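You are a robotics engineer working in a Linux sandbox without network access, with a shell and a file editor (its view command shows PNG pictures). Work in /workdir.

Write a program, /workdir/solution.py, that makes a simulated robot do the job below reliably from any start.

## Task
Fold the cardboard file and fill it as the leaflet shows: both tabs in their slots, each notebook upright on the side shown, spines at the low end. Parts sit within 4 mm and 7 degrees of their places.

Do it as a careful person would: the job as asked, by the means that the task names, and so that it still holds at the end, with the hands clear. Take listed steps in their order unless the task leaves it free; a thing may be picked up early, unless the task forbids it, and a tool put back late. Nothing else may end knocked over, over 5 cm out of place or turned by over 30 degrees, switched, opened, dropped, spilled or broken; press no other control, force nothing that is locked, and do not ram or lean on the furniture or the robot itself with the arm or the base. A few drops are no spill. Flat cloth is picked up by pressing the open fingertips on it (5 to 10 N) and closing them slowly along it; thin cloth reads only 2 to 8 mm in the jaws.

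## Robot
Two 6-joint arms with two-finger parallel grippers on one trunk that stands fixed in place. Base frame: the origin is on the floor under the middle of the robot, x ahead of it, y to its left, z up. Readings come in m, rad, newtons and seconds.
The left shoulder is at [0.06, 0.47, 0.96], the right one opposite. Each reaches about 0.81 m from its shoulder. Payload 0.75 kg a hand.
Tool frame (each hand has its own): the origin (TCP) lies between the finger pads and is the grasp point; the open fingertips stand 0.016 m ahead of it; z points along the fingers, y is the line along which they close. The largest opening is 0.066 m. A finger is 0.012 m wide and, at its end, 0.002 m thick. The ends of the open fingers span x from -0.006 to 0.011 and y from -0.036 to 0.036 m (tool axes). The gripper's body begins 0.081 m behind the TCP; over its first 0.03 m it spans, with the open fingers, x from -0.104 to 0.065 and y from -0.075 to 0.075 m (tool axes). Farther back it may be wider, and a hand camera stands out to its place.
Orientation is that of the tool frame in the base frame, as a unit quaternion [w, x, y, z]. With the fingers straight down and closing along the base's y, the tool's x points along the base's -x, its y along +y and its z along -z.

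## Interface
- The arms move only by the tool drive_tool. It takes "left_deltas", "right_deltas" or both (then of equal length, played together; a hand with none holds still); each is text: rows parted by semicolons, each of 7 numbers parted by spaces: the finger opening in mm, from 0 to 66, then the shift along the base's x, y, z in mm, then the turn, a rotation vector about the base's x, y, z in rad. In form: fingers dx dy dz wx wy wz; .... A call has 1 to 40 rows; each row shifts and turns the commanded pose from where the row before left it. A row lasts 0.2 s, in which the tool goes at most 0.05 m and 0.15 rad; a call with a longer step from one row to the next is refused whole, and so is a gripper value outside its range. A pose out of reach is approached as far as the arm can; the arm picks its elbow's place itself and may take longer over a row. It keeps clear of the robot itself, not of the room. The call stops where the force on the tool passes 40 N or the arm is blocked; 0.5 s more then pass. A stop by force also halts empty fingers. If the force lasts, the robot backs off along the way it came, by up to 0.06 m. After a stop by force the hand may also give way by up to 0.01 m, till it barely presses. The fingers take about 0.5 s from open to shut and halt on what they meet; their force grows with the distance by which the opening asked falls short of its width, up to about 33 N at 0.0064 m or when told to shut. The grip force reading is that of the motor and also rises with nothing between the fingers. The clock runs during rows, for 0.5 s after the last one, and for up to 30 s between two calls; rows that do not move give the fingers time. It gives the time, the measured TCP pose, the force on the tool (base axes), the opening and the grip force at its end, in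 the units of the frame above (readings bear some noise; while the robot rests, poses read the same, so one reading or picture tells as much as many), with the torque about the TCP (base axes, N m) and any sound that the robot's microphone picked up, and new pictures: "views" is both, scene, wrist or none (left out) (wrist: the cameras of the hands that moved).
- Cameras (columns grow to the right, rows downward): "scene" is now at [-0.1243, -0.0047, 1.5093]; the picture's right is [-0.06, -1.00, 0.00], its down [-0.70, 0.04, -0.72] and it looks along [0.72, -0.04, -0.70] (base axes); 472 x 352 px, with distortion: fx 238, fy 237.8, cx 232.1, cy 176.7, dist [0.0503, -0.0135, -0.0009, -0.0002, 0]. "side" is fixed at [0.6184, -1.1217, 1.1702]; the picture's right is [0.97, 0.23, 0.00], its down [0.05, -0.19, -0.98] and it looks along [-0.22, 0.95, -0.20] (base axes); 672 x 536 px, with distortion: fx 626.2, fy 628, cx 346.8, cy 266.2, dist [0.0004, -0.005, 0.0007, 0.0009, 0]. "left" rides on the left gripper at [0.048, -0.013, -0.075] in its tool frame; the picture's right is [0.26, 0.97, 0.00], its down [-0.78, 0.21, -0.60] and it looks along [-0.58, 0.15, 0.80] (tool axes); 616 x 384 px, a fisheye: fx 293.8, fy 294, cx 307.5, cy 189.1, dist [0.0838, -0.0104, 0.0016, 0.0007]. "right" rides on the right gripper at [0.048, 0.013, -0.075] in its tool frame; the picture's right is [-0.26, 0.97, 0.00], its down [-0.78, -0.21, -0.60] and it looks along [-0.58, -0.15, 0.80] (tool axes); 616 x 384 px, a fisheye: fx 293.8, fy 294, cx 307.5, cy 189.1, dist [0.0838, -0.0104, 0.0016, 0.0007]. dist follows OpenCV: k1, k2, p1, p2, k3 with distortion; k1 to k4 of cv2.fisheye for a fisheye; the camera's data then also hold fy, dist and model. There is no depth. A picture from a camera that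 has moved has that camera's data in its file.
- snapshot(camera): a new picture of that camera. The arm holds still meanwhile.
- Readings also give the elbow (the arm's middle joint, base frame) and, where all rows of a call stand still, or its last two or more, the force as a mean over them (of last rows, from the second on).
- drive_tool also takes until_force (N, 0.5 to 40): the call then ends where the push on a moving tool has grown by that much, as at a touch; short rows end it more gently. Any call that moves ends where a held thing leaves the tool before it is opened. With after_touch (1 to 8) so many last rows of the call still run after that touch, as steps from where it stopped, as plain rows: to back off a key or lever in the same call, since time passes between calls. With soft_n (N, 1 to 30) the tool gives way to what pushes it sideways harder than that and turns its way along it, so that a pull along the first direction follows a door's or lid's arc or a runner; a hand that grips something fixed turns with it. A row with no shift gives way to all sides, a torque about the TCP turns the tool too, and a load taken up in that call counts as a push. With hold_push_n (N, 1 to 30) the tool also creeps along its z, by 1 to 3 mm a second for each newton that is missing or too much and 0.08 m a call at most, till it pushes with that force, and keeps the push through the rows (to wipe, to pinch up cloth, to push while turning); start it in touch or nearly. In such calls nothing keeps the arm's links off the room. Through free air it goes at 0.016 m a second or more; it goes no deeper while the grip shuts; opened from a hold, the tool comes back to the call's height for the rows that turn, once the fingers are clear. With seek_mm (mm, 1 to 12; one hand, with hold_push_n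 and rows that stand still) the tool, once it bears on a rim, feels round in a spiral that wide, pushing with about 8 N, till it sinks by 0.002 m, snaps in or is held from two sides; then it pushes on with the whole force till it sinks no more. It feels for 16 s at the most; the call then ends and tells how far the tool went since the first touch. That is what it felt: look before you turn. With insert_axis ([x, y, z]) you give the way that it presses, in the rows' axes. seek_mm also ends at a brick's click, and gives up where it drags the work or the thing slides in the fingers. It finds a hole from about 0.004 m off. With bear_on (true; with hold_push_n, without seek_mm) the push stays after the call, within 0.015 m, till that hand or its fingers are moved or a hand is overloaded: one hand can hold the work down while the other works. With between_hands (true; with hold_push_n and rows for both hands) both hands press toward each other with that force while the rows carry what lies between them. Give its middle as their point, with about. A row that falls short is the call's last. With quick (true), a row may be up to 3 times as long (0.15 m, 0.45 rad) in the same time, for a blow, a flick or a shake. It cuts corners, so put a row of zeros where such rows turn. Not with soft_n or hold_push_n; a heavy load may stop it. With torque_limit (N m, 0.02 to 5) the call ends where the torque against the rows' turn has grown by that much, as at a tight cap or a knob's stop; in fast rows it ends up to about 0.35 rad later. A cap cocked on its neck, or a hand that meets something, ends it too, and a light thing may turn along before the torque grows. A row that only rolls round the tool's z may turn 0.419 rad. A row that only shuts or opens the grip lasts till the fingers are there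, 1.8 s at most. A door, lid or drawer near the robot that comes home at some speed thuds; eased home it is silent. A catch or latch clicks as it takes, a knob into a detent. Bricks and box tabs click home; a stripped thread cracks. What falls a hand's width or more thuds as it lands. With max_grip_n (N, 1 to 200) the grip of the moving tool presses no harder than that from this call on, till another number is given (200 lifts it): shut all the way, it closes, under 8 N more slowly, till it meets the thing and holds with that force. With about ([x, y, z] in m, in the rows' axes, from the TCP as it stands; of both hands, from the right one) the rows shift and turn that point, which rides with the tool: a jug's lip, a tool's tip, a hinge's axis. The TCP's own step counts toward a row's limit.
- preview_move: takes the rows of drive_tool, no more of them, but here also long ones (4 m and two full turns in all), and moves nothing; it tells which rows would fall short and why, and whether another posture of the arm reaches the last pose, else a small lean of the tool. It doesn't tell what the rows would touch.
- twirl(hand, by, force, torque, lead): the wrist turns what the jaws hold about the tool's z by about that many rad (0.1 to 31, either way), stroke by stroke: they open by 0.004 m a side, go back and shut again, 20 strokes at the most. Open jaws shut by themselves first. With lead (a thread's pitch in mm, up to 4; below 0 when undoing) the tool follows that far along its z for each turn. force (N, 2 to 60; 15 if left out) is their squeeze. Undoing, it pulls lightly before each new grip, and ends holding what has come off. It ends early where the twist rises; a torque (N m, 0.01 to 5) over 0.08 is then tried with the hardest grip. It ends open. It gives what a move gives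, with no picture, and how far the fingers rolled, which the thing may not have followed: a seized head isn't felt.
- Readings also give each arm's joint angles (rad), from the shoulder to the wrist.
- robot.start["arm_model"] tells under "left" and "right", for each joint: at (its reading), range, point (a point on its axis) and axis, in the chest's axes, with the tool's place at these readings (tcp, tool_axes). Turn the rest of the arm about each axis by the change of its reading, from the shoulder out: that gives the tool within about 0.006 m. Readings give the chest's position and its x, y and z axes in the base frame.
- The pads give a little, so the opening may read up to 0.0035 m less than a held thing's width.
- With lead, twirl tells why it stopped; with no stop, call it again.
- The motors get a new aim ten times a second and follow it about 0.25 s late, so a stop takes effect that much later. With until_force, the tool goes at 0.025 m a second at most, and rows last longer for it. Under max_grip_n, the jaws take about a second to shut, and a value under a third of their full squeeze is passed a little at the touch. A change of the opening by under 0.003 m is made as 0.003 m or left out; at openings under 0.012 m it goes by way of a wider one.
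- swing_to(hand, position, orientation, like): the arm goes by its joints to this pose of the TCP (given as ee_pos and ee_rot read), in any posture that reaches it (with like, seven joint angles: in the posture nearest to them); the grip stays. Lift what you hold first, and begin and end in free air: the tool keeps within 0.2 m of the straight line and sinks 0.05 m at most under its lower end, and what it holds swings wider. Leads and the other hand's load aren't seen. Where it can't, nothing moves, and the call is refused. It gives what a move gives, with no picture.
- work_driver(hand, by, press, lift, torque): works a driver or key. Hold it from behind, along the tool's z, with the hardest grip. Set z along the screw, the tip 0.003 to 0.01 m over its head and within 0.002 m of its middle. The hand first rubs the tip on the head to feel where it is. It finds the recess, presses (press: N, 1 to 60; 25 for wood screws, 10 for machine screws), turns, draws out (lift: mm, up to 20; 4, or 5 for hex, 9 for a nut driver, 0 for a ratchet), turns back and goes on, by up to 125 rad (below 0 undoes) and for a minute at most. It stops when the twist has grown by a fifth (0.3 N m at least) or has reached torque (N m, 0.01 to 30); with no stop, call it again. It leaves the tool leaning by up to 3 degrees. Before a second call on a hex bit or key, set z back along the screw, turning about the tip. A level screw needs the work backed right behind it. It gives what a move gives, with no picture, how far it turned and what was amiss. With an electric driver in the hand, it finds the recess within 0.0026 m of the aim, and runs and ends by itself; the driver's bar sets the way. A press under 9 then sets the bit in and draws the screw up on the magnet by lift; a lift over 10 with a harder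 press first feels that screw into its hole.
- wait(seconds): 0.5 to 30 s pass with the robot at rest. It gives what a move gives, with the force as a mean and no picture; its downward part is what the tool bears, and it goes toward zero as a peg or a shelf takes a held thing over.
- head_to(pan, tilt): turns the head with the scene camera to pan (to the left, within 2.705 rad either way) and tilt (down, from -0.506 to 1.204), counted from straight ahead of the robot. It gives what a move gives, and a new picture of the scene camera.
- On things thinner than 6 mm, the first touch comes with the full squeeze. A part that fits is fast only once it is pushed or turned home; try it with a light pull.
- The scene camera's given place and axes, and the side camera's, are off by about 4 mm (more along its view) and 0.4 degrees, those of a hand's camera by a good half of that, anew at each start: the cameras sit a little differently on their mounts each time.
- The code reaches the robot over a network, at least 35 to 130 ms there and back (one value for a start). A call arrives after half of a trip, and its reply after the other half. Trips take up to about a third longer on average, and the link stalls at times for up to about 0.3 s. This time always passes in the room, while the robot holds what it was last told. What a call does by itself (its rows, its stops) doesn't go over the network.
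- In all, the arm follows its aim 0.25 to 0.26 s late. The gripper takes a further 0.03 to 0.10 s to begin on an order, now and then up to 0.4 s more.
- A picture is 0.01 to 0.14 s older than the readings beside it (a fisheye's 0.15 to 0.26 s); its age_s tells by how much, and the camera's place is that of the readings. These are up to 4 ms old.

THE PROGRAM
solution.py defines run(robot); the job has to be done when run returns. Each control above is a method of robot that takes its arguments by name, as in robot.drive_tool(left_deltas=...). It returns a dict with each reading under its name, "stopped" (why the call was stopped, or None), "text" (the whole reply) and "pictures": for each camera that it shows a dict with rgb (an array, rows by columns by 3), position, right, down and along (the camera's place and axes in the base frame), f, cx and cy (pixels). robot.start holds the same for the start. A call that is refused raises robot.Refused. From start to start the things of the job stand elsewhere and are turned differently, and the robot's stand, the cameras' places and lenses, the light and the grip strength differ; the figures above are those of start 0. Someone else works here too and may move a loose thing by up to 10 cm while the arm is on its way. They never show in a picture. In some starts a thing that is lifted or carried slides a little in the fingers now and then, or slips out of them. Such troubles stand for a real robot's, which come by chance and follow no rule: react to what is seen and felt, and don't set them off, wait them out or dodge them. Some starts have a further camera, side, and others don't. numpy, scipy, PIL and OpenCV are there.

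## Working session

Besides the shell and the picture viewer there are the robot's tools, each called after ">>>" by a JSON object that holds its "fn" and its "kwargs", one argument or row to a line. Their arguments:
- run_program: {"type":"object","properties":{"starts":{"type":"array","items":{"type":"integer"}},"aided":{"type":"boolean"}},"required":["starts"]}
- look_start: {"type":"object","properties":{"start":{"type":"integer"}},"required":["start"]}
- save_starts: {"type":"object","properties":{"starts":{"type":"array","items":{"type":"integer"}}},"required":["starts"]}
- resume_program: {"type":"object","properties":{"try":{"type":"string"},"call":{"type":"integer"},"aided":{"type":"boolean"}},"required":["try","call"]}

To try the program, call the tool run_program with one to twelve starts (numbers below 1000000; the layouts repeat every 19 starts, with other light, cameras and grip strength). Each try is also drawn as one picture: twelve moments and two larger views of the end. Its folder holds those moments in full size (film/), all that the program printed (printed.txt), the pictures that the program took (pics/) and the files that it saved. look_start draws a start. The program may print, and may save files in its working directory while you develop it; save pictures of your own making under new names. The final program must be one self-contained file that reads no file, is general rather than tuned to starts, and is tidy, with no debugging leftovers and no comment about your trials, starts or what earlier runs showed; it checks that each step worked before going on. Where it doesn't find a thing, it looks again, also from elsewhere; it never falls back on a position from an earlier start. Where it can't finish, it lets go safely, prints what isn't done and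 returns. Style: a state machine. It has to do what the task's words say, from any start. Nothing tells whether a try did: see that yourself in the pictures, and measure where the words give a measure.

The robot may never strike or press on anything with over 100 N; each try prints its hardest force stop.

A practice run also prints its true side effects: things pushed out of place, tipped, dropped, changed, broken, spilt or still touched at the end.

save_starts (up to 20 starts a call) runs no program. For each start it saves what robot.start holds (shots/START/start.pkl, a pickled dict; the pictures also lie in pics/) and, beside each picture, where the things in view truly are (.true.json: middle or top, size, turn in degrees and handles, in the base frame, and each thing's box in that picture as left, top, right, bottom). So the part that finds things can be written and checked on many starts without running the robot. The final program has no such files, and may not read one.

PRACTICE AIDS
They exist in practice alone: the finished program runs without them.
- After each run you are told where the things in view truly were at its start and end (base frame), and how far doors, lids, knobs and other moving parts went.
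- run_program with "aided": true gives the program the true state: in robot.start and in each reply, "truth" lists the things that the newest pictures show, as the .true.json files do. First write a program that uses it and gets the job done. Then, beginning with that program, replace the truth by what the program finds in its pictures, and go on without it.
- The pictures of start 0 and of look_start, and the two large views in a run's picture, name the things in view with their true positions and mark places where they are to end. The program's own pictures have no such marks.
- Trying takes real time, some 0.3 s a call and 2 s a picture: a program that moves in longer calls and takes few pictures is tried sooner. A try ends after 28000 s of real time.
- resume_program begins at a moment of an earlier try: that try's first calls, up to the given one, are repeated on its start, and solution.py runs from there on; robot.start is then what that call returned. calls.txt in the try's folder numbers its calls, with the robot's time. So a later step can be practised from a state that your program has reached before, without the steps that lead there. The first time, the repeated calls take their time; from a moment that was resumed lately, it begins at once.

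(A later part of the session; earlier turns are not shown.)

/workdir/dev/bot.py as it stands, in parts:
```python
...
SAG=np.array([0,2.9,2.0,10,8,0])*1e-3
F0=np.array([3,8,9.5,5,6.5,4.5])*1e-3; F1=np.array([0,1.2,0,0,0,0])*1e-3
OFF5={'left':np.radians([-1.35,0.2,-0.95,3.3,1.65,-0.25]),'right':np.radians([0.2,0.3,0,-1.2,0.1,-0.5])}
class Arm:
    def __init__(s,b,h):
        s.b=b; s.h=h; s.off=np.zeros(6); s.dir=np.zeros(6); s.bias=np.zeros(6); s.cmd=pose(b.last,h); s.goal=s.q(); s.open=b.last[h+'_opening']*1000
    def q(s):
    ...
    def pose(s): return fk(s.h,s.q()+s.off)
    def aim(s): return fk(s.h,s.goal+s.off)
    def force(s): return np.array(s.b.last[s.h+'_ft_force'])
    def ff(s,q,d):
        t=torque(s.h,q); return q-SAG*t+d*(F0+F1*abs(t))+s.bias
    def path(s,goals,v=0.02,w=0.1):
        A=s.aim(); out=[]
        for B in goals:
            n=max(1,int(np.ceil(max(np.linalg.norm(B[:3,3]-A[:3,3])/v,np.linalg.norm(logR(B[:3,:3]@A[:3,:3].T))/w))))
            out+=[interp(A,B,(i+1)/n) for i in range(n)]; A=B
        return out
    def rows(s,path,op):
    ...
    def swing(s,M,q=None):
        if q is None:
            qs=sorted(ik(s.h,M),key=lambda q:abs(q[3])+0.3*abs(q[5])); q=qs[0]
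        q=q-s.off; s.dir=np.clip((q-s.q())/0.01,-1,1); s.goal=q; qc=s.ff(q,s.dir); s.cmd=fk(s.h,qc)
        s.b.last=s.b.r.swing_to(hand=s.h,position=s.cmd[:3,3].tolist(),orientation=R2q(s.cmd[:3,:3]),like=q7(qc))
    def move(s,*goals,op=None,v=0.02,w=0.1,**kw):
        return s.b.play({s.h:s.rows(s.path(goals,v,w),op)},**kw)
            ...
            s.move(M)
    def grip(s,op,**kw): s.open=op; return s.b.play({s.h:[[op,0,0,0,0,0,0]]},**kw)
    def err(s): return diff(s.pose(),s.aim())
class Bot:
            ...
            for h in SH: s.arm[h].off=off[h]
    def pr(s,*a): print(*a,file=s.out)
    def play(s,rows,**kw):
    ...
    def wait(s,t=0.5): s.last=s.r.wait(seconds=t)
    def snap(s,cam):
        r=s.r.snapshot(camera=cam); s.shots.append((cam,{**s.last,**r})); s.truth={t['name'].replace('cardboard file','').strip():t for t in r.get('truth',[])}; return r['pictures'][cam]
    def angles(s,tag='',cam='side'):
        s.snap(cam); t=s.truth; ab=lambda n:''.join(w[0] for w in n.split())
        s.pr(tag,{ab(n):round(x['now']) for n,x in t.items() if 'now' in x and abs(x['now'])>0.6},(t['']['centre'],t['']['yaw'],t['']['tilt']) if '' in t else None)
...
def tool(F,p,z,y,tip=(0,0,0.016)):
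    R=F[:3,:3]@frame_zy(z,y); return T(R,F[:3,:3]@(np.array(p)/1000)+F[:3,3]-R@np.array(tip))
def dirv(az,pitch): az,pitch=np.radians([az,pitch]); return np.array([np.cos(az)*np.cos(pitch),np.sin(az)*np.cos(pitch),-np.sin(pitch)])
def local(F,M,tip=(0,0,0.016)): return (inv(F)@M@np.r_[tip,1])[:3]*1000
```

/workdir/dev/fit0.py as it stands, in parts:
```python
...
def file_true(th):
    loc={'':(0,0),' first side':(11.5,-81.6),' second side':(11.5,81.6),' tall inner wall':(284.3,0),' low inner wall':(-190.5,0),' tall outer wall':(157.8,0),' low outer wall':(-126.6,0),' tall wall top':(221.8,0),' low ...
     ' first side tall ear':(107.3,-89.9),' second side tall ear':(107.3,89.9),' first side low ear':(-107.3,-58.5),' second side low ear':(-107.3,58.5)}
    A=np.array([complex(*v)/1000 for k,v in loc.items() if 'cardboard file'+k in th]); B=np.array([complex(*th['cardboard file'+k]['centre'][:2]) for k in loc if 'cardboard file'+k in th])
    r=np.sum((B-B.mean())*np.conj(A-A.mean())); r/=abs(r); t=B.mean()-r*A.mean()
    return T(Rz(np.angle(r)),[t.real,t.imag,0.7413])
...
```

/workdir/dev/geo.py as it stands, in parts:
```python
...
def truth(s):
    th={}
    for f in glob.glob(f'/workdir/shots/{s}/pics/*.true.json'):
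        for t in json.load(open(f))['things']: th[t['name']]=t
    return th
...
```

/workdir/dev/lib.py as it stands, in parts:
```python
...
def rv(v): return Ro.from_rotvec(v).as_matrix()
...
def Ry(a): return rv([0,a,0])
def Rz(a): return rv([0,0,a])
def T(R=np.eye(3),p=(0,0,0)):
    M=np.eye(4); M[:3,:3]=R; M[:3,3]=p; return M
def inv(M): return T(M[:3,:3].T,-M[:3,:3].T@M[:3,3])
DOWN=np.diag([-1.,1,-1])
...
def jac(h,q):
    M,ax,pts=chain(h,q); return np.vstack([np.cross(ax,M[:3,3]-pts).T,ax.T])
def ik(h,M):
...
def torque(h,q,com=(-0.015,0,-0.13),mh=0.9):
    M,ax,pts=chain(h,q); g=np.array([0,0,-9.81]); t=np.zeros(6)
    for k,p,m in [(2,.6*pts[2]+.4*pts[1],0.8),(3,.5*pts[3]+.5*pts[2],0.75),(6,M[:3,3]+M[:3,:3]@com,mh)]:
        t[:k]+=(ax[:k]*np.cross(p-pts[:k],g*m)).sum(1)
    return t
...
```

View /workdir/dev/a.png

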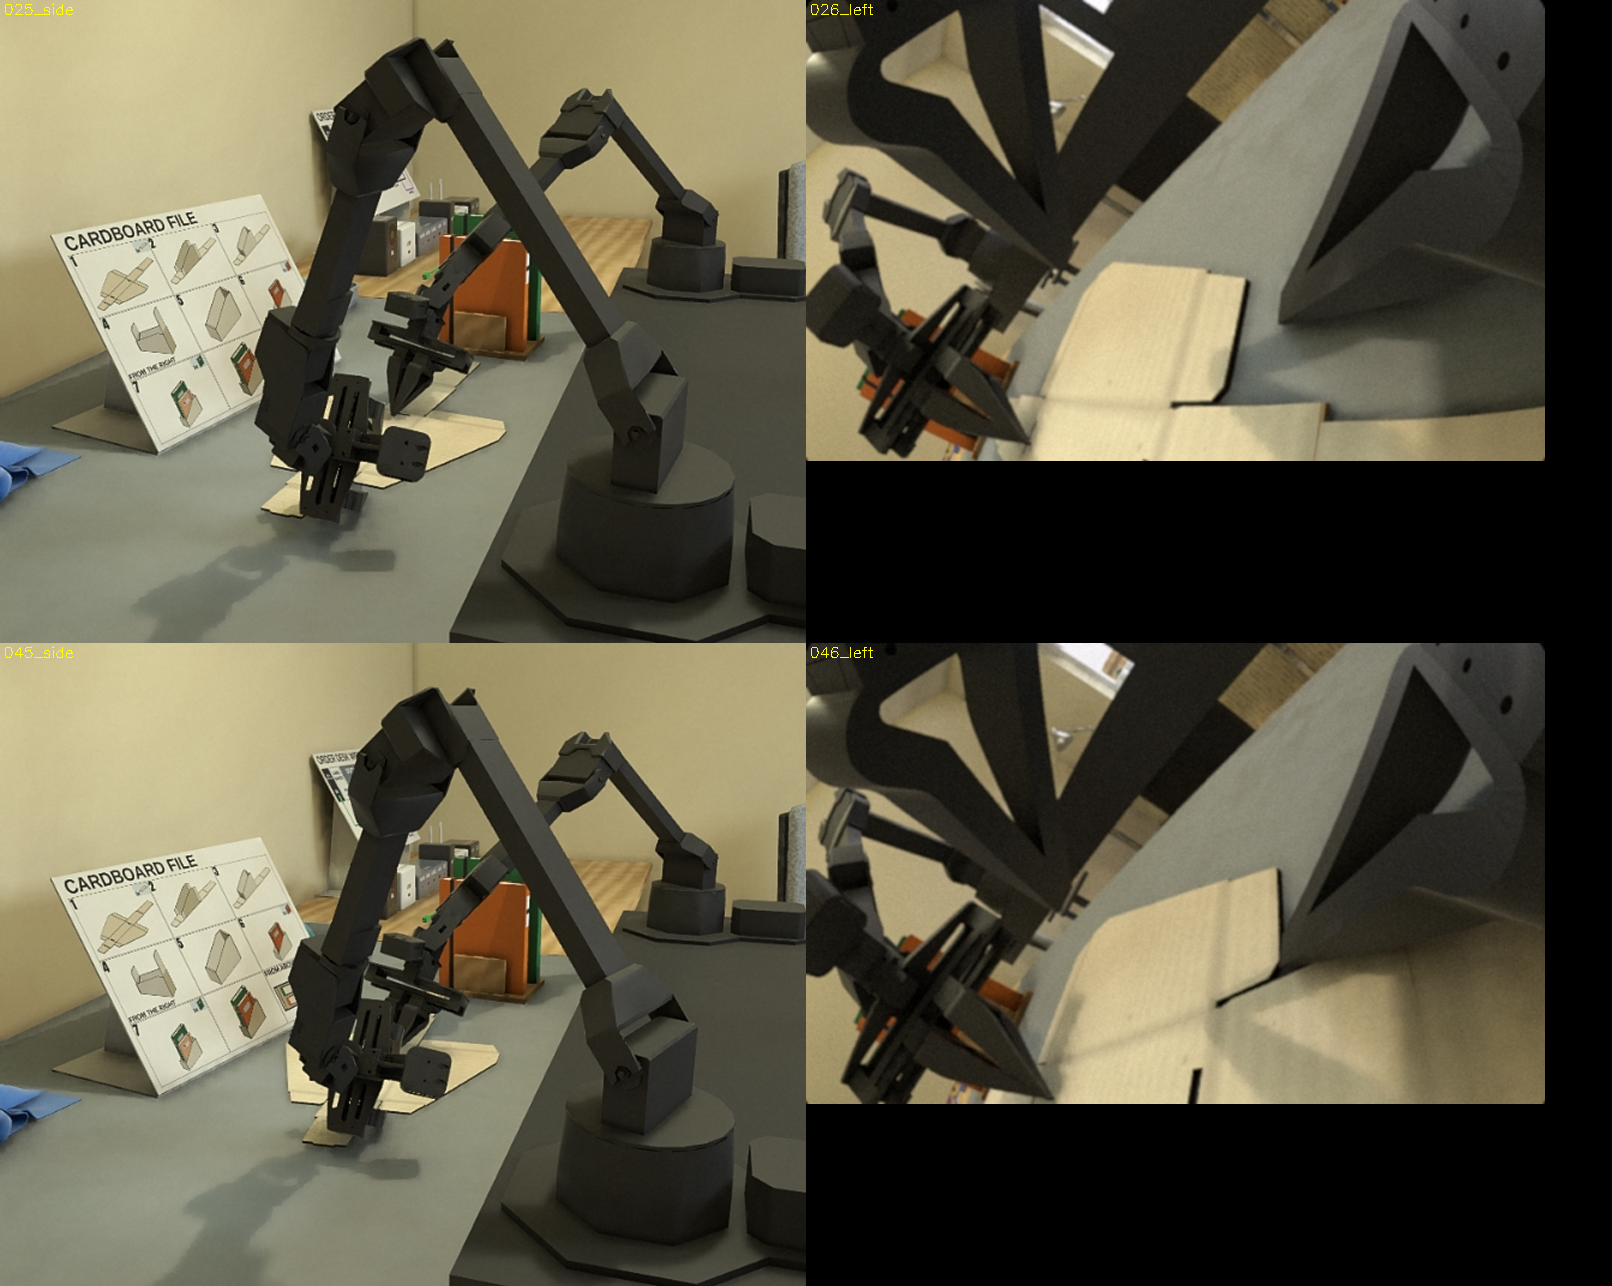

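```bash
cd /workdir; cat >> dev/bot.py <<'EOF'
def touch(b,A,P,z,F,tip=(0,0,0.016),step=2.5,verbose=False):
    A.move(P(z),v=0.008); z0=local(F,A.pose(),tip)[2]-z; prev=z0
    while z>-15:
        z-=step; A.move(P(z),v=0.005); m=local(F,A.pose(),tip)[2]
        if m-z-z0>2.0: break
    b.pr('touch',A.h,'cmd',z,'meas',local(F,A.pose(),tip),'contact cmd',m-z0,A.force()); return m-z0
EOF
cat > solution.py <<'EOF'
import sys; sys.path.insert(0,'/workdir/dev')
from bot import *
def run(robot):
    b=Bot(robot,OFF5); L,R=b.L,b.R
    F=T(Rz(np.radians(-96)),[0.419,0.108,0.740])
    up=np.array([0,0,1.])
    R.swing(T(DOWN,[0.33,-0.25,1.08]))
    P=lambda z:tool(F,(-200,0,z),dirv(0,80),(0,1,0))
    b.pr(ik('left',P(50)))
    L.swing(P(60))
    R.grip(0)
    R.move(T(R.aim()[:3,:3],[0.33,-0.1,1.05]))
    H=lambda z:tool(F,(40,0,z),dirv(165,60),(0,-1,0))
    R.move(H(60)); R.move(H(15)); R.move(H(-16),v=0.005); b.pr('R',local(F,R.pose()),R.force())
    z=touch(b,L,P,12,F); L.move(P(z)); b.snap('left')
    L.grip(0,max_grip_n=6); b.pr('grip',b.last['left_opening'],b.last['left_grasp_force']); b.angles('pinched'); b.snap('left')
    def arc(a):
        M=F@T(p=[-0.0974,0,0.0015])@T(Ry(np.radians(a)))@T(p=[0.0974,0,-0.0015])@inv(F)@P(z); M[:3,:3]=F[:3,:3]@Ry(np.radians(a*0.2))@F[:3,:3].T@P(z)[:3,:3]; 
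        tipw=(F@T(p=[-0.0974,0,0.0015])@T(Ry(np.radians(a)))@T(p=[0.0974,0,-0.0015])@inv(F)@P(z))@[0,0,0.016,1]
        M[:3,3]=tipw[:3]-M[:3,:3]@[0,0,0.016]; return M
    for a in (10,20,30,45):
        L.move(arc(a-5),arc(a),v=0.005); b.pr(a,local(F,L.pose()),L.force(),b.last['left_opening']); b.angles()
    b.snap('left')
    L.grip(66); b.angles('released'); b.snap('left'); b.wait(5); b.angles('5s')
    L.move(T(p=[0,0,0.08])@L.aim()); b.angles('away')
EOF
```

```text
(no output)
```

>>> {"fn": "run_program", "kwargs": {
  "starts": [5],
  "aided": true
}}

```text
start 5: the program ran to its end; ended at 39 s after 33 calls; force stops 0; side effects: mf is still touched; picture: runs/007_start5/film.png
truly, at the start (base frame, m): cardboard file middle [0.419, 0.108, 0.741], turned -96.0 degrees; orange notebook middle [0.377, -0.295, 0.842], turned -5.0 degrees; green notebook middle [0.371, -0.367, 0.855], turned -5.0 degrees; cardboard file first side middle [0.337, 0.104, 0.741], turned to -0.0 degrees (shut 90.0, open 0.0); cardboard file first side tall ear middle [0.319, 0.01, 0.741], turned to 0.0 degrees (shut 90.0, open 0.0); cardboard file tall outer wall middle [0.403, -0.049, 0.741], turned to 0.0 degrees (shut 90.0, open 0.0); notebook rack middle [0.374, -0.331, 0.775], turned -95.0 degrees; cardboard file second side middle [0.499, 0.088, 0.741], turned to -0.0 degrees (shut 90.0, open 0.0); cardboard file first side low ear middle [0.372, 0.22, 0.741], turned to 0.0 degrees (shut 90.0, open 0.0); cardboard file second side tall ear middle [0.498, -0.008, 0.741], turned to 0.0 degrees (shut 90.0, open 0.0); cardboard file tall wall top middle [0.397, -0.113, 0.741], turned to -0.0 degrees (shut 90.0, open 0.0); cardboard file low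 outer wall middle [0.432, 0.234, 0.741], turned to 0.0 degrees (shut 90.0, open 0.0); cardboard file tall inner wall middle [0.391, -0.175, 0.741], turned to -0.0 degrees (shut 90.0, open 0.0); cardboard file second side low ear middle [0.488, 0.209, 0.741], turned to 0.0 degrees (shut 90.0, open 0.0); cardboard file low wall top middle [0.435, 0.266, 0.741], turned to -0.0 degrees (shut 90.0, open 0.0); cardboard file low inner wall middle [0.438, 0.297, 0.741], turned to -0.0 degrees (shut 90.0, open 0.0)
truly, at the end (base frame, m): cardboard file middle [0.426, 0.117, 0.741], turned -96.0 degrees; orange notebook middle [0.377, -0.295, 0.842], turned -5.0 degrees; green notebook middle [0.371, -0.367, 0.855], turned -5.0 degrees; cardboard file second side middle [0.506, 0.097, 0.742], turned to 0.0 degrees (shut 90.0, open 0.0); cardboard file first side middle [0.344, 0.114, 0.742], turned to 0.0 degrees (shut 90.0, open 0.0); cardboard file second side tall ear middle [0.504, 0.0, 0.742], turned to 0.0 degrees (shut 90.0, open 0.0); cardboard file first side tall ear middle [0.325, 0.02, 0.742], turned to 0.0 degrees (shut 90.0, open 0.0); cardboard file tall outer wall middle [0.409, -0.04, 0.741], turned to 0.0 degrees (shut 90.0, open 0.0); cardboard file second side low ear middle [0.496, 0.217, 0.742], turned to 0.0 degrees (shut 90.0, open 0.0); cardboard file first side low ear middle [0.38, 0.23, 0.742], turned to 0.0 degrees (shut 90.0, open 0.0); cardboard file low wall top middle [0.444, 0.275, 0.742], turned to -0.1 degrees (shut 90.0, open 0.0); cardboard file low outer wall middle [0.44, 0.243, 0.742], turned to 0.0 degrees (shut 90.0, open 0.0); cardboard file low inner wall middle [0.447, 0.306, 0.742], turned to 0.1 degrees (shut 90.0, open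 0.0); cardboard file tall wall top middle [0.402, -0.104, 0.741], turned to 0.0 degrees (shut 90.0, open 0.0); cardboard file tall inner wall middle [0.396, -0.166, 0.741], turned to -0.0 degrees (shut 90.0, open 0.0); file leaflet middle [0.715, 0.017, 0.873], turned -100.0 degrees
truly, parts that move: cardboard file first side turns from 90 (shut) to 0 (open) degrees: -0 at the start, -0 to -0 on the way, 0 at the end; cardboard file first side tall ear turns from 90 (shut) to 0 (open) degrees: 0 at the start, 0 to 0 on the way, 0 at the end; cardboard file tall outer wall turns from 90 (shut) to 0 (open) degrees: 0 at the start, 0 to 0 on the way, 0 at the end; cardboard file second side turns from 90 (shut) to 0 (open) degrees: -0 at the start, -0 to -0 on the way, 0 at the end; cardboard file first side low ear turns from 90 (shut) to 0 (open) degrees: 0 at the start, 0 to 0 on the way, 0 at the end; cardboard file second side tall ear turns from 90 (shut) to 0 (open) degrees: 0 at the start, 0 to 0 on the way, 0 at the end; cardboard file tall wall top turns from 90 (shut) to 0 (open) degrees: -0 at the start, -0 to -0 on the way, 0 at the end; cardboard file low outer wall turns from 90 (shut) to 0 (open) degrees: 0 at the start, 0 to 0 on the way, 0 at the end
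```

```bash
cd /workdir; dev/o; python3 dev/show.py . side,left 4 0.7
```

```text
/workdir/runs/007_start5
[array([ 0.32,  0.44,  1.87,  0.24,  0.81, -1.52]), array([ 0.32,  0.44,  1.87, -2.9 , -0.81,  1.62])]
R [30.22  7.54  7.12] [ -8.  -11.2  18.8]
touch left cmd 2.0 meas [-202.19   -0.53    5.47] contact cmd 5.856070982710161 [-7.2  3.9 14.3]
grip 0.0 25.8
pinched {} ([0.426, 0.117, 0.741], -96.0, 0)
10 [-198.71    0.17   22.05] [-2.   0.9 -4.5] 0.0
 {} ([0.426, 0.117, 0.741], -96.0, 0)
20 [-191.99    0.92   39.7 ] [ 0.7  0.6 -3.9] 0.0
 {} ([0.426, 0.117, 0.741], -96.0, 0)
30 [-183.44    0.23   55.2 ] [-0.9  1.2 -4.4] 0.0
 {} ([0.426, 0.117, 0.741], -96.0, 0)
45 [-166.35    1.31   75.43] [-0.1  1.3 -4.8] 0.0
 {} ([0.426, 0.117, 0.741], -96.0, 0)
released {} ([0.426, 0.117, 0.741], -96.0, 0)
5s {} ([0.426, 0.117, 0.741], -96.0, 0)
away {} ([0.426, 0.117, 0.741], -96.0, 0)
```

```bash
cd /workdir; python3 - <<'EOF'
s=open('dev/bot.py').read()
s=s.replace("s.bias=np.zeros(6); s.cmd","s.bias=np.zeros(6); s.load=np.zeros(3); s.cmd")
s=s.replace("t=torque(s.h,q); return q-SAG*t+d*(F0+F1*abs(t))+s.bias","t=torque(s.h,q); tl=jac(s.h,q)[:3].T@s.load; return q-SAG*t+COMP*tl+d*(F0+F1*abs(t+tl))+s.bias")
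s=s.replace("F0=np","COMP=np.array([2.3,2.9,2.0,10,8,0])*1e-3\nF0=np",1)
s=s.replace("    def grip(s","""    def press(s,f,n=4):
        f=np.array(f,float); rows=[]; M=s.aim(); f0=s.load.copy(); tl=jac(s.h,s.goal)[:3].T@(f-f0); d0=s.dir.copy()
        d1=np.where(abs(COMP*tl)>0.001,np.sign(tl),d0)
        for i in range(n):
            s.load=f0+(f-f0)*(i+1)/n; s.dir=d0+(d1-d0)*(i+1)/n; rows+=s.rows([M],None)
        return s.b.play({s.h:rows})
    def grip(s""")
s+='''
def trueF(b):
    from fit0 import file_true
    F=file_true({('cardboard file '+k).strip():v for k,v in b.truth.items()}); F[2,3]=0.74; return F
def hinge(p,axis,a): return T(p=np.array(p)/1000)@T(rv(np.radians(a)*np.array(axis,float)))@T(p=-np.array(p)/1000)
def pt(M,p): return (M@np.r_[np.array(p)/1000,1])[:3]*1000
'''
open('dev/bot.py','w').write(s)
EOF
cat > solution.py <<'EOF'
import sys; sys.path.insert(0,'/workdir/dev')
from bot import *
def run(robot):
    b=Bot(robot,OFF5); L,R=b.L,b.R
    F=T(Rz(np.radians(-96)),[0.419,0.108,0.740])
    R.swing(T(DOWN,[0.33,-0.25,1.08]))
    P=lambda z:tool(F,(-200,0,z),dirv(0,80),(0,1,0))
    L.swing(P(60))
    R.grip(0)
    R.move(T(R.aim()[:3,:3],[0.33,-0.1,1.05]))
    H=lambda z:tool(F,(40,0,z),dirv(165,60),(0,-1,0))
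    R.move(H(60)); R.move(H(15)); R.move(H(4),v=0.005); b.pr('R',local(F,R.pose()),R.force()); R.press((0,0,-15)); b.pr('R',local(F,R.pose()),R.force())
    b.angles('held'); F=trueF(b)
    z=touch(b,L,P,12,F); L.move(P(z-0.5)); b.snap('left')
    L.grip(0,max_grip_n=6); b.pr('grip',b.last['left_opening'],b.last['left_grasp_force']); b.angles('pinched'); b.snap('left')
    arc=lambda a: tool(F,pt(hinge((-97.4,0,1.5),(0,1,0),a),(-200,0,z)),dirv(0,80+a*0.2),(0,1,0))
    for a in (10,20,30,45):
        L.move(arc(a-5),arc(a),v=0.005); b.pr(a,local(F,L.pose()),L.force(),b.last['left_opening']); b.angles()
    b.snap('left')
    L.grip(66); b.angles('released'); b.snap('left'); b.wait(5); b.angles('5s')
    L.move(T(p=[0,0,0.08])@L.aim()); b.angles('away')
EOF
```

```text
(no output)
```

>>> {"fn": "run_program", "kwargs": {
  "starts": [5],
  "aided": true
}}

```text
start 5: the program ran to its end; ended at 39 s after 36 calls; force stops 0; side effects: mf is still touched; picture: runs/008_start5/film.png
truly, at the start (base frame, m): cardboard file middle [0.419, 0.108, 0.741], turned -96.0 degrees; orange notebook middle [0.377, -0.295, 0.842], turned -5.0 degrees; green notebook middle [0.371, -0.367, 0.855], turned -5.0 degrees; cardboard file first side middle [0.337, 0.104, 0.741], turned to -0.0 degrees (shut 90.0, open 0.0); cardboard file first side tall ear middle [0.319, 0.01, 0.741], turned to 0.0 degrees (shut 90.0, open 0.0); cardboard file tall outer wall middle [0.403, -0.049, 0.741], turned to 0.0 degrees (shut 90.0, open 0.0); notebook rack middle [0.374, -0.331, 0.775], turned -95.0 degrees; cardboard file second side middle [0.499, 0.088, 0.741], turned to -0.0 degrees (shut 90.0, open 0.0); cardboard file first side low ear middle [0.372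, 0.22, 0.741], turned to 0.0 degrees (shut 90.0, open 0.0); cardboard file second side tall ear middle [0.498, -0.008, 0.741], turned to 0.0 degrees (shut 90.0, open 0.0); cardboard file tall wall top middle [0.397, -0.113, 0.741], turned to -0.0 degrees (shut 90.0, open 0.0); cardboard file low outer wall middle [0.432, 0.234, 0.741], turned to 0.0 degrees (shut 90.0, open 0.0); cardboard file tall inner wall middle [0.391, -0.175, 0.741], turned to -0.0 degrees (shut 90.0, open 0.0); cardboard file second side low ear middle [0.488, 0.209, 0.741], turned to 0.0 degrees (shut 90.0, open 0.0); cardboard file low wall top middle [0.435, 0.266, 0.741], turned to -0.0 degrees (shut 90.0, open 0.0); cardboard file low inner wall middle [0.438, 0.297, 0.741], turned to -0.0 degrees (shut 90.0, open 0.0)
truly, at the end (base frame, m): cardboard file middle [0.418, 0.108, 0.741], turned -95.0 degrees; orange notebook middle [0.377, -0.295, 0.842], turned -5.0 degrees; green notebook middle [0.371, -0.367, 0.855], turned -5.0 degrees; cardboard file second side middle [0.498, 0.089, 0.742], turned to 0.0 degrees (shut 90.0, open 0.0); cardboard file first side middle [0.336, 0.103, 0.742], turned to 0.0 degrees (shut 90.0, open 0.0); cardboard file second side tall ear middle [0.498, -0.007, 0.742], turned to 0.0 degrees (shut 90.0, open 0.0); cardboard file first side tall ear middle [0.319, 0.009, 0.742], turned to 0.0 degrees (shut 90.0, open 0.0); cardboard file tall outer wall middle [0.404, -0.05, 0.741], turned to -0.0 degrees (shut 90.0, open 0.0); cardboard file second side low ear middle [0.486, 0.209, 0.742], turned to 0.0 degrees (shut 90.0, open 0.0); cardboard file first side low ear middle [0.369, 0.22, 0.742], turned to 0.0 degrees (shut 90.0, open 0.0); cardboard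 file low outer wall middle [0.429, 0.234, 0.742], turned to 0.0 degrees (shut 90.0, open 0.0); cardboard file low wall top middle [0.432, 0.266, 0.742], turned to -0.0 degrees (shut 90.0, open 0.0); cardboard file low inner wall middle [0.435, 0.297, 0.742], turned to -0.0 degrees (shut 90.0, open 0.0); cardboard file tall wall top middle [0.398, -0.113, 0.741], turned to -0.0 degrees (shut 90.0, open 0.0); cardboard file tall inner wall middle [0.393, -0.176, 0.741], turned to 0.0 degrees (shut 90.0, open 0.0); file leaflet middle [0.715, 0.017, 0.873], turned -100.0 degrees
truly, parts that move: cardboard file first side turns from 90 (shut) to 0 (open) degrees: -0 at the start, -0 to -0 on the way, 0 at the end; cardboard file first side tall ear turns from 90 (shut) to 0 (open) degrees: 0 at the start, 0 to 0 on the way, 0 at the end; cardboard file tall outer wall turns from 90 (shut) to 0 (open) degrees: 0 at the start, 0 to 0 on the way, -0 at the end; cardboard file second side turns from 90 (shut) to 0 (open) degrees: -0 at the start, -0 to -0 on the way, 0 at the end; cardboard file first side low ear turns from 90 (shut) to 0 (open) degrees: 0 at the start, 0 to 0 on the way, 0 at the end; cardboard file second side tall ear turns from 90 (shut) to 0 (open) degrees: 0 at the start, 0 to 0 on the way, 0 at the end; cardboard file tall wall top turns from 90 (shut) to 0 (open) degrees: -0 at the start, -0 to -0 on the way, -0 at the end; cardboard file low outer wall turns from 90 (shut) to 0 (open) degrees: 0 at the start, 0 to 0 on the way, 0 at the end
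```

```bash
cd /workdir; dev/o; python3 dev/show.py . left 2 1
```

```text
/workdir/runs/008_start5
R [38.41  2.53  7.52] [-6.5 -9.5  5.6]
R [37.83  2.38  6.67] [ 4.6  6.7 16.8]
held {} ([0.419, 0.108, 0.741], -96.0, 0)
touch left cmd -0.5 meas [-201.71   -0.81    3.29] contact cmd 3.643502999397502 [-6.   3.3 15.3]
grip 0.052 8.2
pinched {} ([0.418, 0.108, 0.741], -95.0, 0)
  TEXT ['stopped in row 4 (left hand): the held thing left the tool; the commanded pose is now the measured one']
10 [-198.69    0.31   18.62] [-1.5  1.3 -0.4] 0.0347
 {} ([0.418, 0.107, 0.741], -95.0, 0)
20 [-192.24    5.17   45.63] [ 0.9 -0.5 -3.3] 0.0
 {} ([0.418, 0.108, 0.741], -95.0, 0)
30 [-184.16    4.75   60.9 ] [-2.2  1.7 -4.7] 0.0
 {} ([0.418, 0.108, 0.741], -95.0, 0)
45 [-167.64    4.98   81.76] [-1.1 -0.1 -4.2] 0.0
 {} ([0.418, 0.108, 0.741], -95.0, 0)
released {} ([0.418, 0.108, 0.741], -95.0, 0)
5s {} ([0.418, 0.108, 0.741], -95.0, 0)
away {} ([0.418, 0.108, 0.741], -95.0, 0)
```

```bash
cd /workdir; python3 - <<'EOF'
s=open('dev/bot.py').read()
s=s.replace("    def pr(s,*a)","""    def mark(s,name,**extra):
        s.wait(0.5); n=s.r._n
        pickle.dump(({h:{k:v for k,v in vars(a).items() if k!='b'} for h,a in s.arm.items()},extra),open(name+'.mark','wb')); s.pr('MARK',name,n,s.last['time_s'])
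    def load(s,run,name):
        import glob
        st,extra=pickle.load(open(glob.glob('/workdir/runs/%s*/%s.mark'%(run,name))[0],'rb'))
        for h in st: vars(s.arm[h]).update(st[h])
        return extra
    def pr(s,*a)""")
open('dev/bot.py','w').write(s)
EOF
cat > solution.py <<'EOF'
import sys; sys.path.insert(0,'/workdir/dev')
from bot import *
def run(robot):
    b=Bot(robot,OFF5); L,R=b.L,b.R
    F=T(Rz(np.radians(-96)),[0.419,0.108,0.740])
    R.swing(T(DOWN,[0.33,-0.25,1.08]))
    P=lambda z:tool(F,(-200,0,z),dirv(0,85),(0,1,0))
    L.swing(P(60))
    R.grip(0)
    R.move(T(R.aim()[:3,:3],[0.33,-0.1,1.05]))
    H=lambda z:tool(F,(40,0,z),dirv(165,60),(0,-1,0))
    R.move(H(60)); R.move(H(15)); R.move(H(4),v=0.005); R.press((0,0,-15))
    b.angles('held'); F=trueF(b); b.mark('held',F=F)
    z=touch(b,L,P,12,F); L.move(P(z-0.5)); b.snap('left')
    L.grip(0,max_grip_n=15); b.pr('grip',b.last['left_opening'],b.last['left_grasp_force']); b.angles('pinched'); b.snap('left')
    arc=lambda a: tool(F,pt(hinge((-97.4,0,1.5),(0,1,0),a),(-200,0,z)),dirv(0,85+a*0.2),(0,1,0))
    for a in (2,4,6,9,12,20,30,45):
        L.move(arc(a-1),arc(a),v=0.005); b.pr(a,local(F,L.pose()),L.force(),b.last['left_opening']); b.angles()
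        if a in (4,9): b.snap('left')
    b.snap('left')
    L.grip(66); b.angles('released'); b.snap('left'); b.wait(5); b.angles('5s')
    L.move(T(p=[0,0,0.08])@L.aim()); b.angles('away')
EOF
```

```text
(no output)
```

>>> {"fn": "run_program", "kwargs": {
  "starts": [5],
  "aided": true
}}

```text
start 5: the program ran to its end; ended at 44 s after 47 calls; force stops 0; side effects: mf is still touched; picture: runs/009_start5/film.png
truly, at the start (base frame, m): cardboard file middle [0.419, 0.108, 0.741], turned -96.0 degrees; orange notebook middle [0.377, -0.295, 0.842], turned -5.0 degrees; green notebook middle [0.371, -0.367, 0.855], turned -5.0 degrees; cardboard file first side middle [0.337, 0.104, 0.741], turned to -0.0 degrees (shut 90.0, open 0.0); cardboard file first side tall ear middle [0.319, 0.01, 0.741], turned to 0.0 degrees (shut 90.0, open 0.0); cardboard file tall outer wall middle [0.403, -0.049, 0.741], turned to 0.0 degrees (shut 90.0, open 0.0); notebook rack middle [0.374, -0.331, 0.775], turned -95.0 degrees; cardboard file second side middle [0.499, 0.088, 0.741], turned to -0.0 degrees (shut 90.0, open 0.0); cardboard file first side low ear middle [0.372, 0.22, 0.741], turned to 0.0 degrees (shut 90.0, open 0.0); cardboard file second side tall ear middle [0.498, -0.008, 0.741], turned to 0.0 degrees (shut 90.0, open 0.0); cardboard file tall wall top middle [0.397, -0.113, 0.741], turned to -0.0 degrees (shut 90.0, open 0.0); cardboard file low outer wall middle [0.432, 0.234, 0.741], turned to 0.0 degrees (shut 90.0, open 0.0); cardboard file tall inner wall middle [0.391, -0.175, 0.741], turned to -0.0 degrees (shut 90.0, open 0.0); cardboard file second side low ear middle [0.488, 0.209, 0.741], turned to 0.0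 degrees (shut 90.0, open 0.0); cardboard file low wall top middle [0.435, 0.266, 0.741], turned to -0.0 degrees (shut 90.0, open 0.0); cardboard file low inner wall middle [0.438, 0.297, 0.741], turned to -0.0 degrees (shut 90.0, open 0.0)
truly, at the end (base frame, m): cardboard file middle [0.418, 0.107, 0.741], turned -96.0 degrees; orange notebook middle [0.377, -0.295, 0.842], turned -5.0 degrees; green notebook middle [0.371, -0.367, 0.855], turned -5.0 degrees; cardboard file second side middle [0.498, 0.087, 0.742], turned to 0.0 degrees (shut 90.0, open 0.0); cardboard file first side middle [0.336, 0.103, 0.742], turned to 0.0 degrees (shut 90.0, open 0.0); cardboard file second side tall ear middle [0.497, -0.009, 0.742], turned to 0.0 degrees (shut 90.0, open 0.0); cardboard file first side tall ear middle [0.318, 0.008, 0.742], turned to 0.0 degrees (shut 90.0, open 0.0); cardboard file tall outer wall middle [0.403, -0.051, 0.741], turned to -0.0 degrees (shut 90.0, open 0.0); cardboard file second side low ear middle [0.487, 0.208, 0.742], turned to 0.0 degrees (shut 90.0, open 0.0); cardboard file first side low ear middle [0.371, 0.219, 0.742], turned to 0.0 degrees (shut 90.0, open 0.0); cardboard file low inner wall middle [0.437, 0.296, 0.751], turned to -0.9 degrees (shut 90.0, open 0.0); cardboard file low wall top middle [0.434, 0.264, 0.748], turned to -1.4 degrees (shut 90.0, open 0.0); cardboard file low outer wall middle [0.431, 0.232, 0.745], turned to 6.4 degrees (shut 90.0, open 0.0); cardboard file tall wall top middle [0.397, -0.114, 0.741], turned to -0.0 degrees (shut 90.0, open 0.0); cardboard file tall inner wall middle [0.391, -0.176, 0.741], turned to 0.0 degrees (shut 90.0, open 0.0); file leaflet middle [0.715, 0.017, 0.873],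 turned -100.0 degrees
truly, parts that move: cardboard file first side turns from 90 (shut) to 0 (open) degrees: -0 at the start, -0 to -0 on the way, 0 at the end; cardboard file first side tall ear turns from 90 (shut) to 0 (open) degrees: 0 at the start, 0 to 0 on the way, 0 at the end; cardboard file tall outer wall turns from 90 (shut) to 0 (open) degrees: 0 at the start, 0 to 0 on the way, -0 at the end; cardboard file second side turns from 90 (shut) to 0 (open) degrees: -0 at the start, -0 to -0 on the way, 0 at the end; cardboard file first side low ear turns from 90 (shut) to 0 (open) degrees: 0 at the start, 0 to 0 on the way, 0 at the end; cardboard file second side tall ear turns from 90 (shut) to 0 (open) degrees: 0 at the start, 0 to 0 on the way, 0 at the end; cardboard file tall wall top turns from 90 (shut) to 0 (open) degrees: -0 at the start, -0 to -0 on the way, -0 at the end; cardboard file low outer wall turns from 90 (shut) to 0 (open) degrees: 0 at the start, 0 to 21.6 on the way, 6.4 at the end
```

```bash
cd /workdir; dev/o; python3 dev/show.py . left 3 0.9; grep -n wait $(ls -d runs/* | tail -1)/calls.txt
```

```text
/workdir/runs/009_start5
held {} ([0.419, 0.108, 0.741], -96.0, 0)
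MARK held 11 15.7
touch left cmd -0.5 meas [-200.76   -0.91    2.34] contact cmd 2.8634234952303785 [-2.7  2.9 11.8]
grip 0.052 13.2
pinched {} ([0.418, 0.107, 0.741], -95.0, 0)
2 [-201.51   -1.93    4.36] [-0.2  0.6 -1.2] 0.052
 {'low': 1} ([0.418, 0.107, 0.741], -95.0, 0)
4 [-201.1    -1.27    7.13] [-3.9  2.6 -4.6] 0.052
 {'low': 2} ([0.418, 0.107, 0.741], -95.0, 0)
6 [-200.95   -0.27   11.37] [-0.9  0.4 -4.5] 0.052
 {'low': 5} ([0.418, 0.107, 0.741], -96.0, 0)
9 [-200.42   -0.2    16.57] [-1.7  2.4 -4.2] 0.052
 {'lwt': 1, 'low': 7} ([0.418, 0.107, 0.741], -96.0, 0)
12 [-199.42   -0.22   22.12] [-0.3  2.9 -3.9] 0.052
 {'liw': 2, 'lwt': 3, 'low': 8} ([0.418, 0.107, 0.741], -96.0, 0)
20 [-195.98   -0.11   35.31] [-2.1  3.2 -4.1] 0.052
 {'liw': 4, 'lwt': 6, 'low': 14} ([0.418, 0.106, 0.741], -96.0, 0)
30 [-187.96   -0.23   52.21] [ 0.4  1.4 -3.7] 0.052
 {'liw': 7, 'lwt': 9, 'low': 22} ([0.418, 0.106, 0.741], -96.0, 0)
  TEXT ['stopped in row 7 (left hand): the held thing left the tool; the commanded pose is now the measured one']
45 [-168.25    1.27   76.16] [-1.9  1.4 -0.1] 0.0241
 {'liw': -1, 'lwt': -1, 'low': 6} ([0.418, 0.106, 0.741], -96.0, 0)
released {'liw': -1, 'lwt': -1, 'low': 6} ([0.418, 0.107, 0.741], -96.0, 0)
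5s {'liw': -1, 'lwt': -1, 'low': 6} ([0.418, 0.107, 0.741], -96.0, 0)
away {'liw': -1, 'lwt': -1, 'low': 6} ([0.418, 0.107, 0.741], -96.0, 0)
10:10 15.7 s wait
44:44 42.2 s wait
```

View /workdir/dev/a.png

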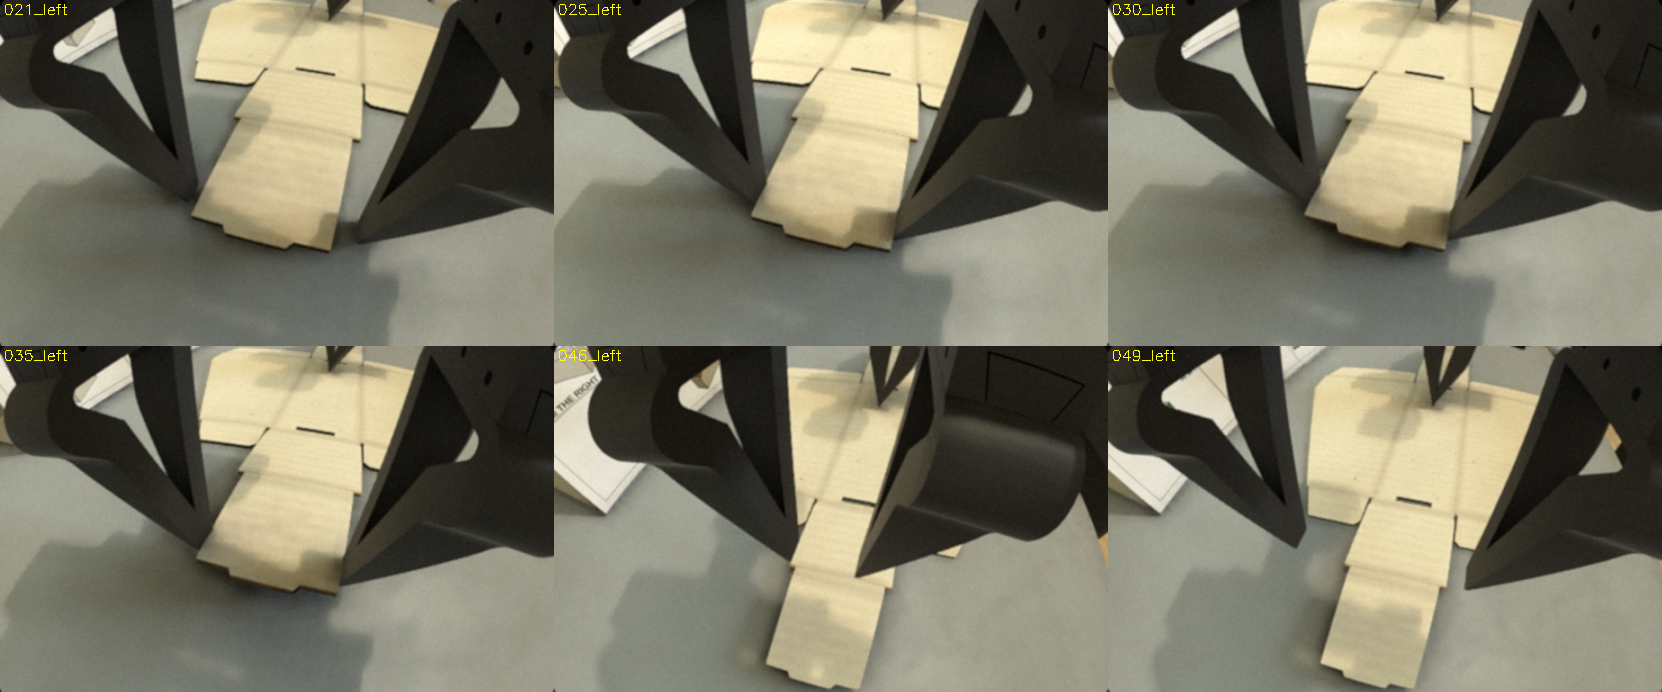

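```bash
cd /workdir; cat > solution.py <<'EOF'
import sys; sys.path.insert(0,'/workdir/dev')
from bot import *
def run(robot):
    b=Bot(robot,OFF5); L,R=b.L,b.R
    F=b.load('009','held')['F']; b.angles(); F=trueF(b)
    up=np.array([0,0,1.])
    P=lambda x,y,z,az=0,p=48:tool(F,(x,y,z),dirv(az,p),up)
    L.swing(P(-240,-30,70)); L.grip(0)
    # friction lift of the first side at its low ear
    z=touch(b,L,lambda z:P(-240,0,z),12,F)
    L.move(P(-240,0,z+1),P(-205,0,z+1),v=0.005); b.angles('under')
    L.move(P(-195,0,30),P(-150,0,45),v=0.005); b.angles('a')
    for x,zz in [(-120,45),(-100,45),(-85,42),(-70,36),(-60,25)]:
        L.move(P(x,0,zz),v=0.005); b.angles('push'); 
        L.move(P(-150,0,30),v=0.01); b.angles('   back')
    b.wait(20); b.angles('20s'); b.snap('left')
    L.move(P(-170,-60,40))
    z=touch(b,L,lambda z:P(-135,-60,z),12,F)
    for x in (-128,-124,-121,-118):
        L.move(P(x,-60,z+1),v=0.003); b.pr(x,local(F,L.pose()),L.force())
    b.angles('edge'); b.snap('left')
    for zz in (3,6,10,15,22):
        L.move(P(-118+zz*0.15,-60,z+zz),v=0.003); b.pr(zz,local(F,L.pose()),L.force()); b.angles('lift')
    b.snap('left')
EOF
```

```text
(no output)
```

>>> {"fn": "resume_program", "kwargs": {
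  "try": "009_start5",
  "call": 46,
  "aided": true
}}

```text
start 5: the program ran to its end; ended at 128 s after 60 calls; force stops 0; side effects: mf is still touched; picture: runs/010_start5/film.png
truly, at the start (base frame, m): cardboard file middle [0.419, 0.108, 0.741], turned -96.0 degrees; orange notebook middle [0.377, -0.295, 0.842], turned -5.0 degrees; green notebook middle [0.371, -0.367, 0.855], turned -5.0 degrees; cardboard file first side middle [0.337, 0.104, 0.741], turned to -0.0 degrees (shut 90.0, open 0.0); cardboard file first side tall ear middle [0.319, 0.01, 0.741], turned to 0.0 degrees (shut 90.0, open 0.0); cardboard file tall outer wall middle [0.403, -0.049, 0.741], turned to 0.0 degrees (shut 90.0, open 0.0); notebook rack middle [0.374, -0.331, 0.775], turned -95.0 degrees; cardboard file second side middle [0.499, 0.088, 0.741], turned to -0.0 degrees (shut 90.0, open 0.0); cardboard file first side low ear middle [0.372, 0.22, 0.741], turned to 0.0 degrees (shut 90.0, open 0.0); cardboard file second side tall ear middle [0.498, -0.008, 0.741], turned to 0.0 degrees (shut 90.0, open 0.0); cardboard file tall wall top middle [0.397, -0.113, 0.741], turned to -0.0 degrees (shut 90.0, open 0.0); cardboard file low outer wall middle [0.432, 0.234, 0.741], turned to 0.0 degrees (shut 90.0, open 0.0); cardboard file tall inner wall middle [0.391, -0.175, 0.741], turned to -0.0 degrees (shut 90.0, open 0.0); cardboard file second side low ear middle [0.488, 0.209, 0.741], turned to 0.0 degrees (shut 90.0, open 0.0); cardboard file low wall top middle [0.435, 0.266, 0.741], turned to -0.0 degrees (shut 90.0, open 0.0); cardboard file low inner wall middle [0.438, 0.297, 0.741], turned to -0.0 degrees (shut 90.0, open 0.0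)
truly, at the end (base frame, m): cardboard file middle [0.417, 0.074, 0.741], turned -95.0 degrees; orange notebook middle [0.377, -0.297, 0.842], turned -5.0 degrees; green notebook middle [0.37, -0.369, 0.855], turned -5.0 degrees; cardboard file first side low ear middle [0.369, 0.186, 0.742], turned to 0.0 degrees (shut 90.0, open 0.0); cardboard file low wall top middle [0.43, 0.216, 0.783], turned to 6.0 degrees (shut 90.0, open 0.0); cardboard file low inner wall middle [0.431, 0.233, 0.81], turned to 10.5 degrees (shut 90.0, open 0.0); cardboard file low outer wall middle [0.428, 0.192, 0.761], turned to 42.4 degrees (shut 90.0, open 0.0); cardboard file first side middle [0.335, 0.07, 0.741], turned to -0.0 degrees (shut 90.0, open 0.0); cardboard file second side middle [0.497, 0.055, 0.741], turned to -0.0 degrees (shut 90.0, open 0.0); cardboard file first side tall ear middle [0.318, -0.025, 0.742], turned to 0.0 degrees (shut 90.0, open 0.0); cardboard file second side tall ear middle [0.497, -0.041, 0.742], turned to 0.0 degrees (shut 90.0, open 0.0); cardboard file second side low ear middle [0.485, 0.176, 0.742], turned to 0.0 degrees (shut 90.0, open 0.0); cardboard file tall outer wall middle [0.403, -0.083, 0.741], turned to -0.0 degrees (shut 90.0, open 0.0); cardboard file tall wall top middle [0.397, -0.147, 0.741], turned to 0.0 degrees (shut 90.0, open 0.0); cardboard file tall inner wall middle [0.392, -0.209, 0.741], turned to -0.0 degrees (shut 90.0, open 0.0); file leaflet middle [0.715, 0.017, 0.873], turned -100.0 degrees
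truly, parts that move: cardboard file first side turns from 90 (shut) to 0 (open) degrees: -0 at the start, -0 to -0 on the way, -0 at the end; cardboard file first side tall ear turns from 90 (shut) to 0 (open) degrees: 0 at the start, 0 to 0 on the way, 0 at the end; cardboard file tall outer wall turns from 90 (shut) to 0 (open) degrees: 0 at the start, 0 to 0 on the way, -0 at the end; cardboard file second side turns from 90 (shut) to 0 (open) degrees: -0 at the start, -0 to -0 on the way, -0 at the end; cardboard file first side low ear turns from 90 (shut) to 0 (open) degrees: 0 at the start, 0 to 0 on the way, 0 at the end; cardboard file second side tall ear turns from 90 (shut) to 0 (open) degrees: 0 at the start, 0 to 0 on the way, 0 at the end; cardboard file tall wall top turns from 90 (shut) to 0 (open) degrees: -0 at the start, -0 to -0 on the way, 0 at the end; cardboard file low outer wall turns from 90 (shut) to 0 (open) degrees: 0 at the start, 0 to 91.6 on the way, 42.4 at the end
```

```bash
cd /workdir; dev/o; python3 dev/show.py . left 3 0.9
```

```text
/workdir/runs/010_start5
 {'liw': -1, 'lwt': -1, 'low': 6} ([0.418, 0.107, 0.741], -96.0, 0)
touch left cmd -0.5 meas [-239.53    1.71    2.92] contact cmd 3.100700104104023 [-10.4   2.6  11.6]
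under {'liw': -1, 'lwt': -1, 'low': 7} ([0.418, 0.096, 0.742], -95.0, 0)
a {'liw': 19, 'lwt': 13, 'low': 20} ([0.417, 0.074, 0.741], -95.0, 0)
push {'liw': 24, 'lwt': 17, 'low': 31} ([0.417, 0.074, 0.741], -95.0, 0)
   back {'liw': 16, 'lwt': 10, 'low': 21} ([0.417, 0.074, 0.741], -95.0, 0)
push {'lwt': 10, 'liw': 13, 'low': 49} ([0.418, 0.074, 0.741], -95.0, 0)
   back {'liw': 12, 'lwt': 7, 'low': 25} ([0.418, 0.074, 0.741], -95.0, 0)
push {'lwt': 8, 'low': 62, 'liw': 10} ([0.418, 0.074, 0.741], -95.0, 0)
   back {'liw': 11, 'lwt': 6, 'low': 28} ([0.418, 0.074, 0.741], -95.0, 0)
push {'lwt': 6, 'low': 74, 'liw': 10} ([0.418, 0.074, 0.742], -95.0, 0)
   back {'liw': 10, 'lwt': 6, 'low': 33} ([0.418, 0.074, 0.741], -95.0, 0)
push {'low': 92, 'lwt': 6, 'liw': 10} ([0.418, 0.074, 0.741], -95.0, 0)
   back {'liw': 10, 'lwt': 6, 'low': 43} ([0.417, 0.074, 0.741], -95.0, 0)
20s {'liw': 10, 'lwt': 6, 'low': 42} ([0.417, 0.074, 0.741], -95.0, 0)
touch left cmd -0.5 meas [-135.15  -59.58    3.27] contact cmd 3.2353317200863145 [-10.9   7.2  16.8]
-128 [-129.21  -59.49    3.4 ] [-0.2  1.3 -3.6]
-124 [-125.01  -59.59    4.02] [-3.8  2.3 -1.1]
-121 [-121.77  -58.77    4.29] [-3.9  1.7  0.8]
-118 [-118.65  -59.34    4.33] [-2.9  2.3  2.4]
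edge {'lwt': 6, 'low': 42, 'liw': 10} ([0.417, 0.074, 0.741], -95.0, 0)
3 [-118.72  -60.75    4.03] [ 3.2  0.2 -3.4]
lift {'lwt': 6, 'low': 42, 'liw': 10} ([0.417, 0.074, 0.741], -95.0, 0)
6 [-117.35  -62.52    7.24] [ 4.7 -1.5 -6.1]
lift {'lwt': 6, 'low': 42, 'liw': 10} ([0.417, 0.074, 0.741], -95.0, 0)
10 [-117.08  -63.47   11.33] [ 5.1 -0.9 -6.2]
lift {'lwt': 6, 'low': 42, 'liw': 10} ([0.417, 0.074, 0.741], -95.0, 0)
15 [-116.72  -63.38   15.87] [ 4.7 -1.2 -5. ]
lift {'lwt': 6, 'liw': 10, 'low': 42} ([0.417, 0.074, 0.741], -95.0, 0)
22 [-115.62  -63.05   22.93] [ 4.8 -1.1 -4.7]
lift {'lwt': 6, 'liw': 10, 'low': 42} ([0.417, 0.074, 0.741], -95.0, 0)
```

```bash
cd /workdir; tail -4 runs/010_start5/calls.txt; cat > solution.py <<'EOF'
import sys; sys.path.insert(0,'/workdir/dev')
from bot import *
def run(robot):
    b=Bot(robot,OFF5); L,R=b.L,b.R
    F=b.load('009','held')['F']; b.angles(); F=trueF(b); L.open=0
    up=np.array([0,0,1.])
    P=lambda x,y,z,az=0,p=48:tool(F,(x,y,z),dirv(az,p),up)
    L.swing(P(-160,-60,40)); L.move(P(-170,-60,15),P(-160,0,12))
    def arc(a,r=42):
        p=pt(hinge((-97.4,0,1.5),(0,1,0),a),(-97.4-r,0,-2)); return P(*p,0,48+max(0,a-90)*0.3)
    for a in (90,110,130,150,165,178):
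        L.move(*[arc(x) for x in np.linspace(35,a,8)],v=0.01); b.angles('push %d'%a); b.pr(L.err(),L.force())
        if a>140: b.snap('left')
        L.move(*[arc(x) for x in np.linspace(a,35,8)],v=0.01); b.angles('   back')
    b.snap('left')
    b.wait(20); b.angles('20s')
EOF
```

```text
103 126.7 s snapshot
104 127.9 s drive_tool
105 127.9 s snapshot
106 128.0 s snapshot
```

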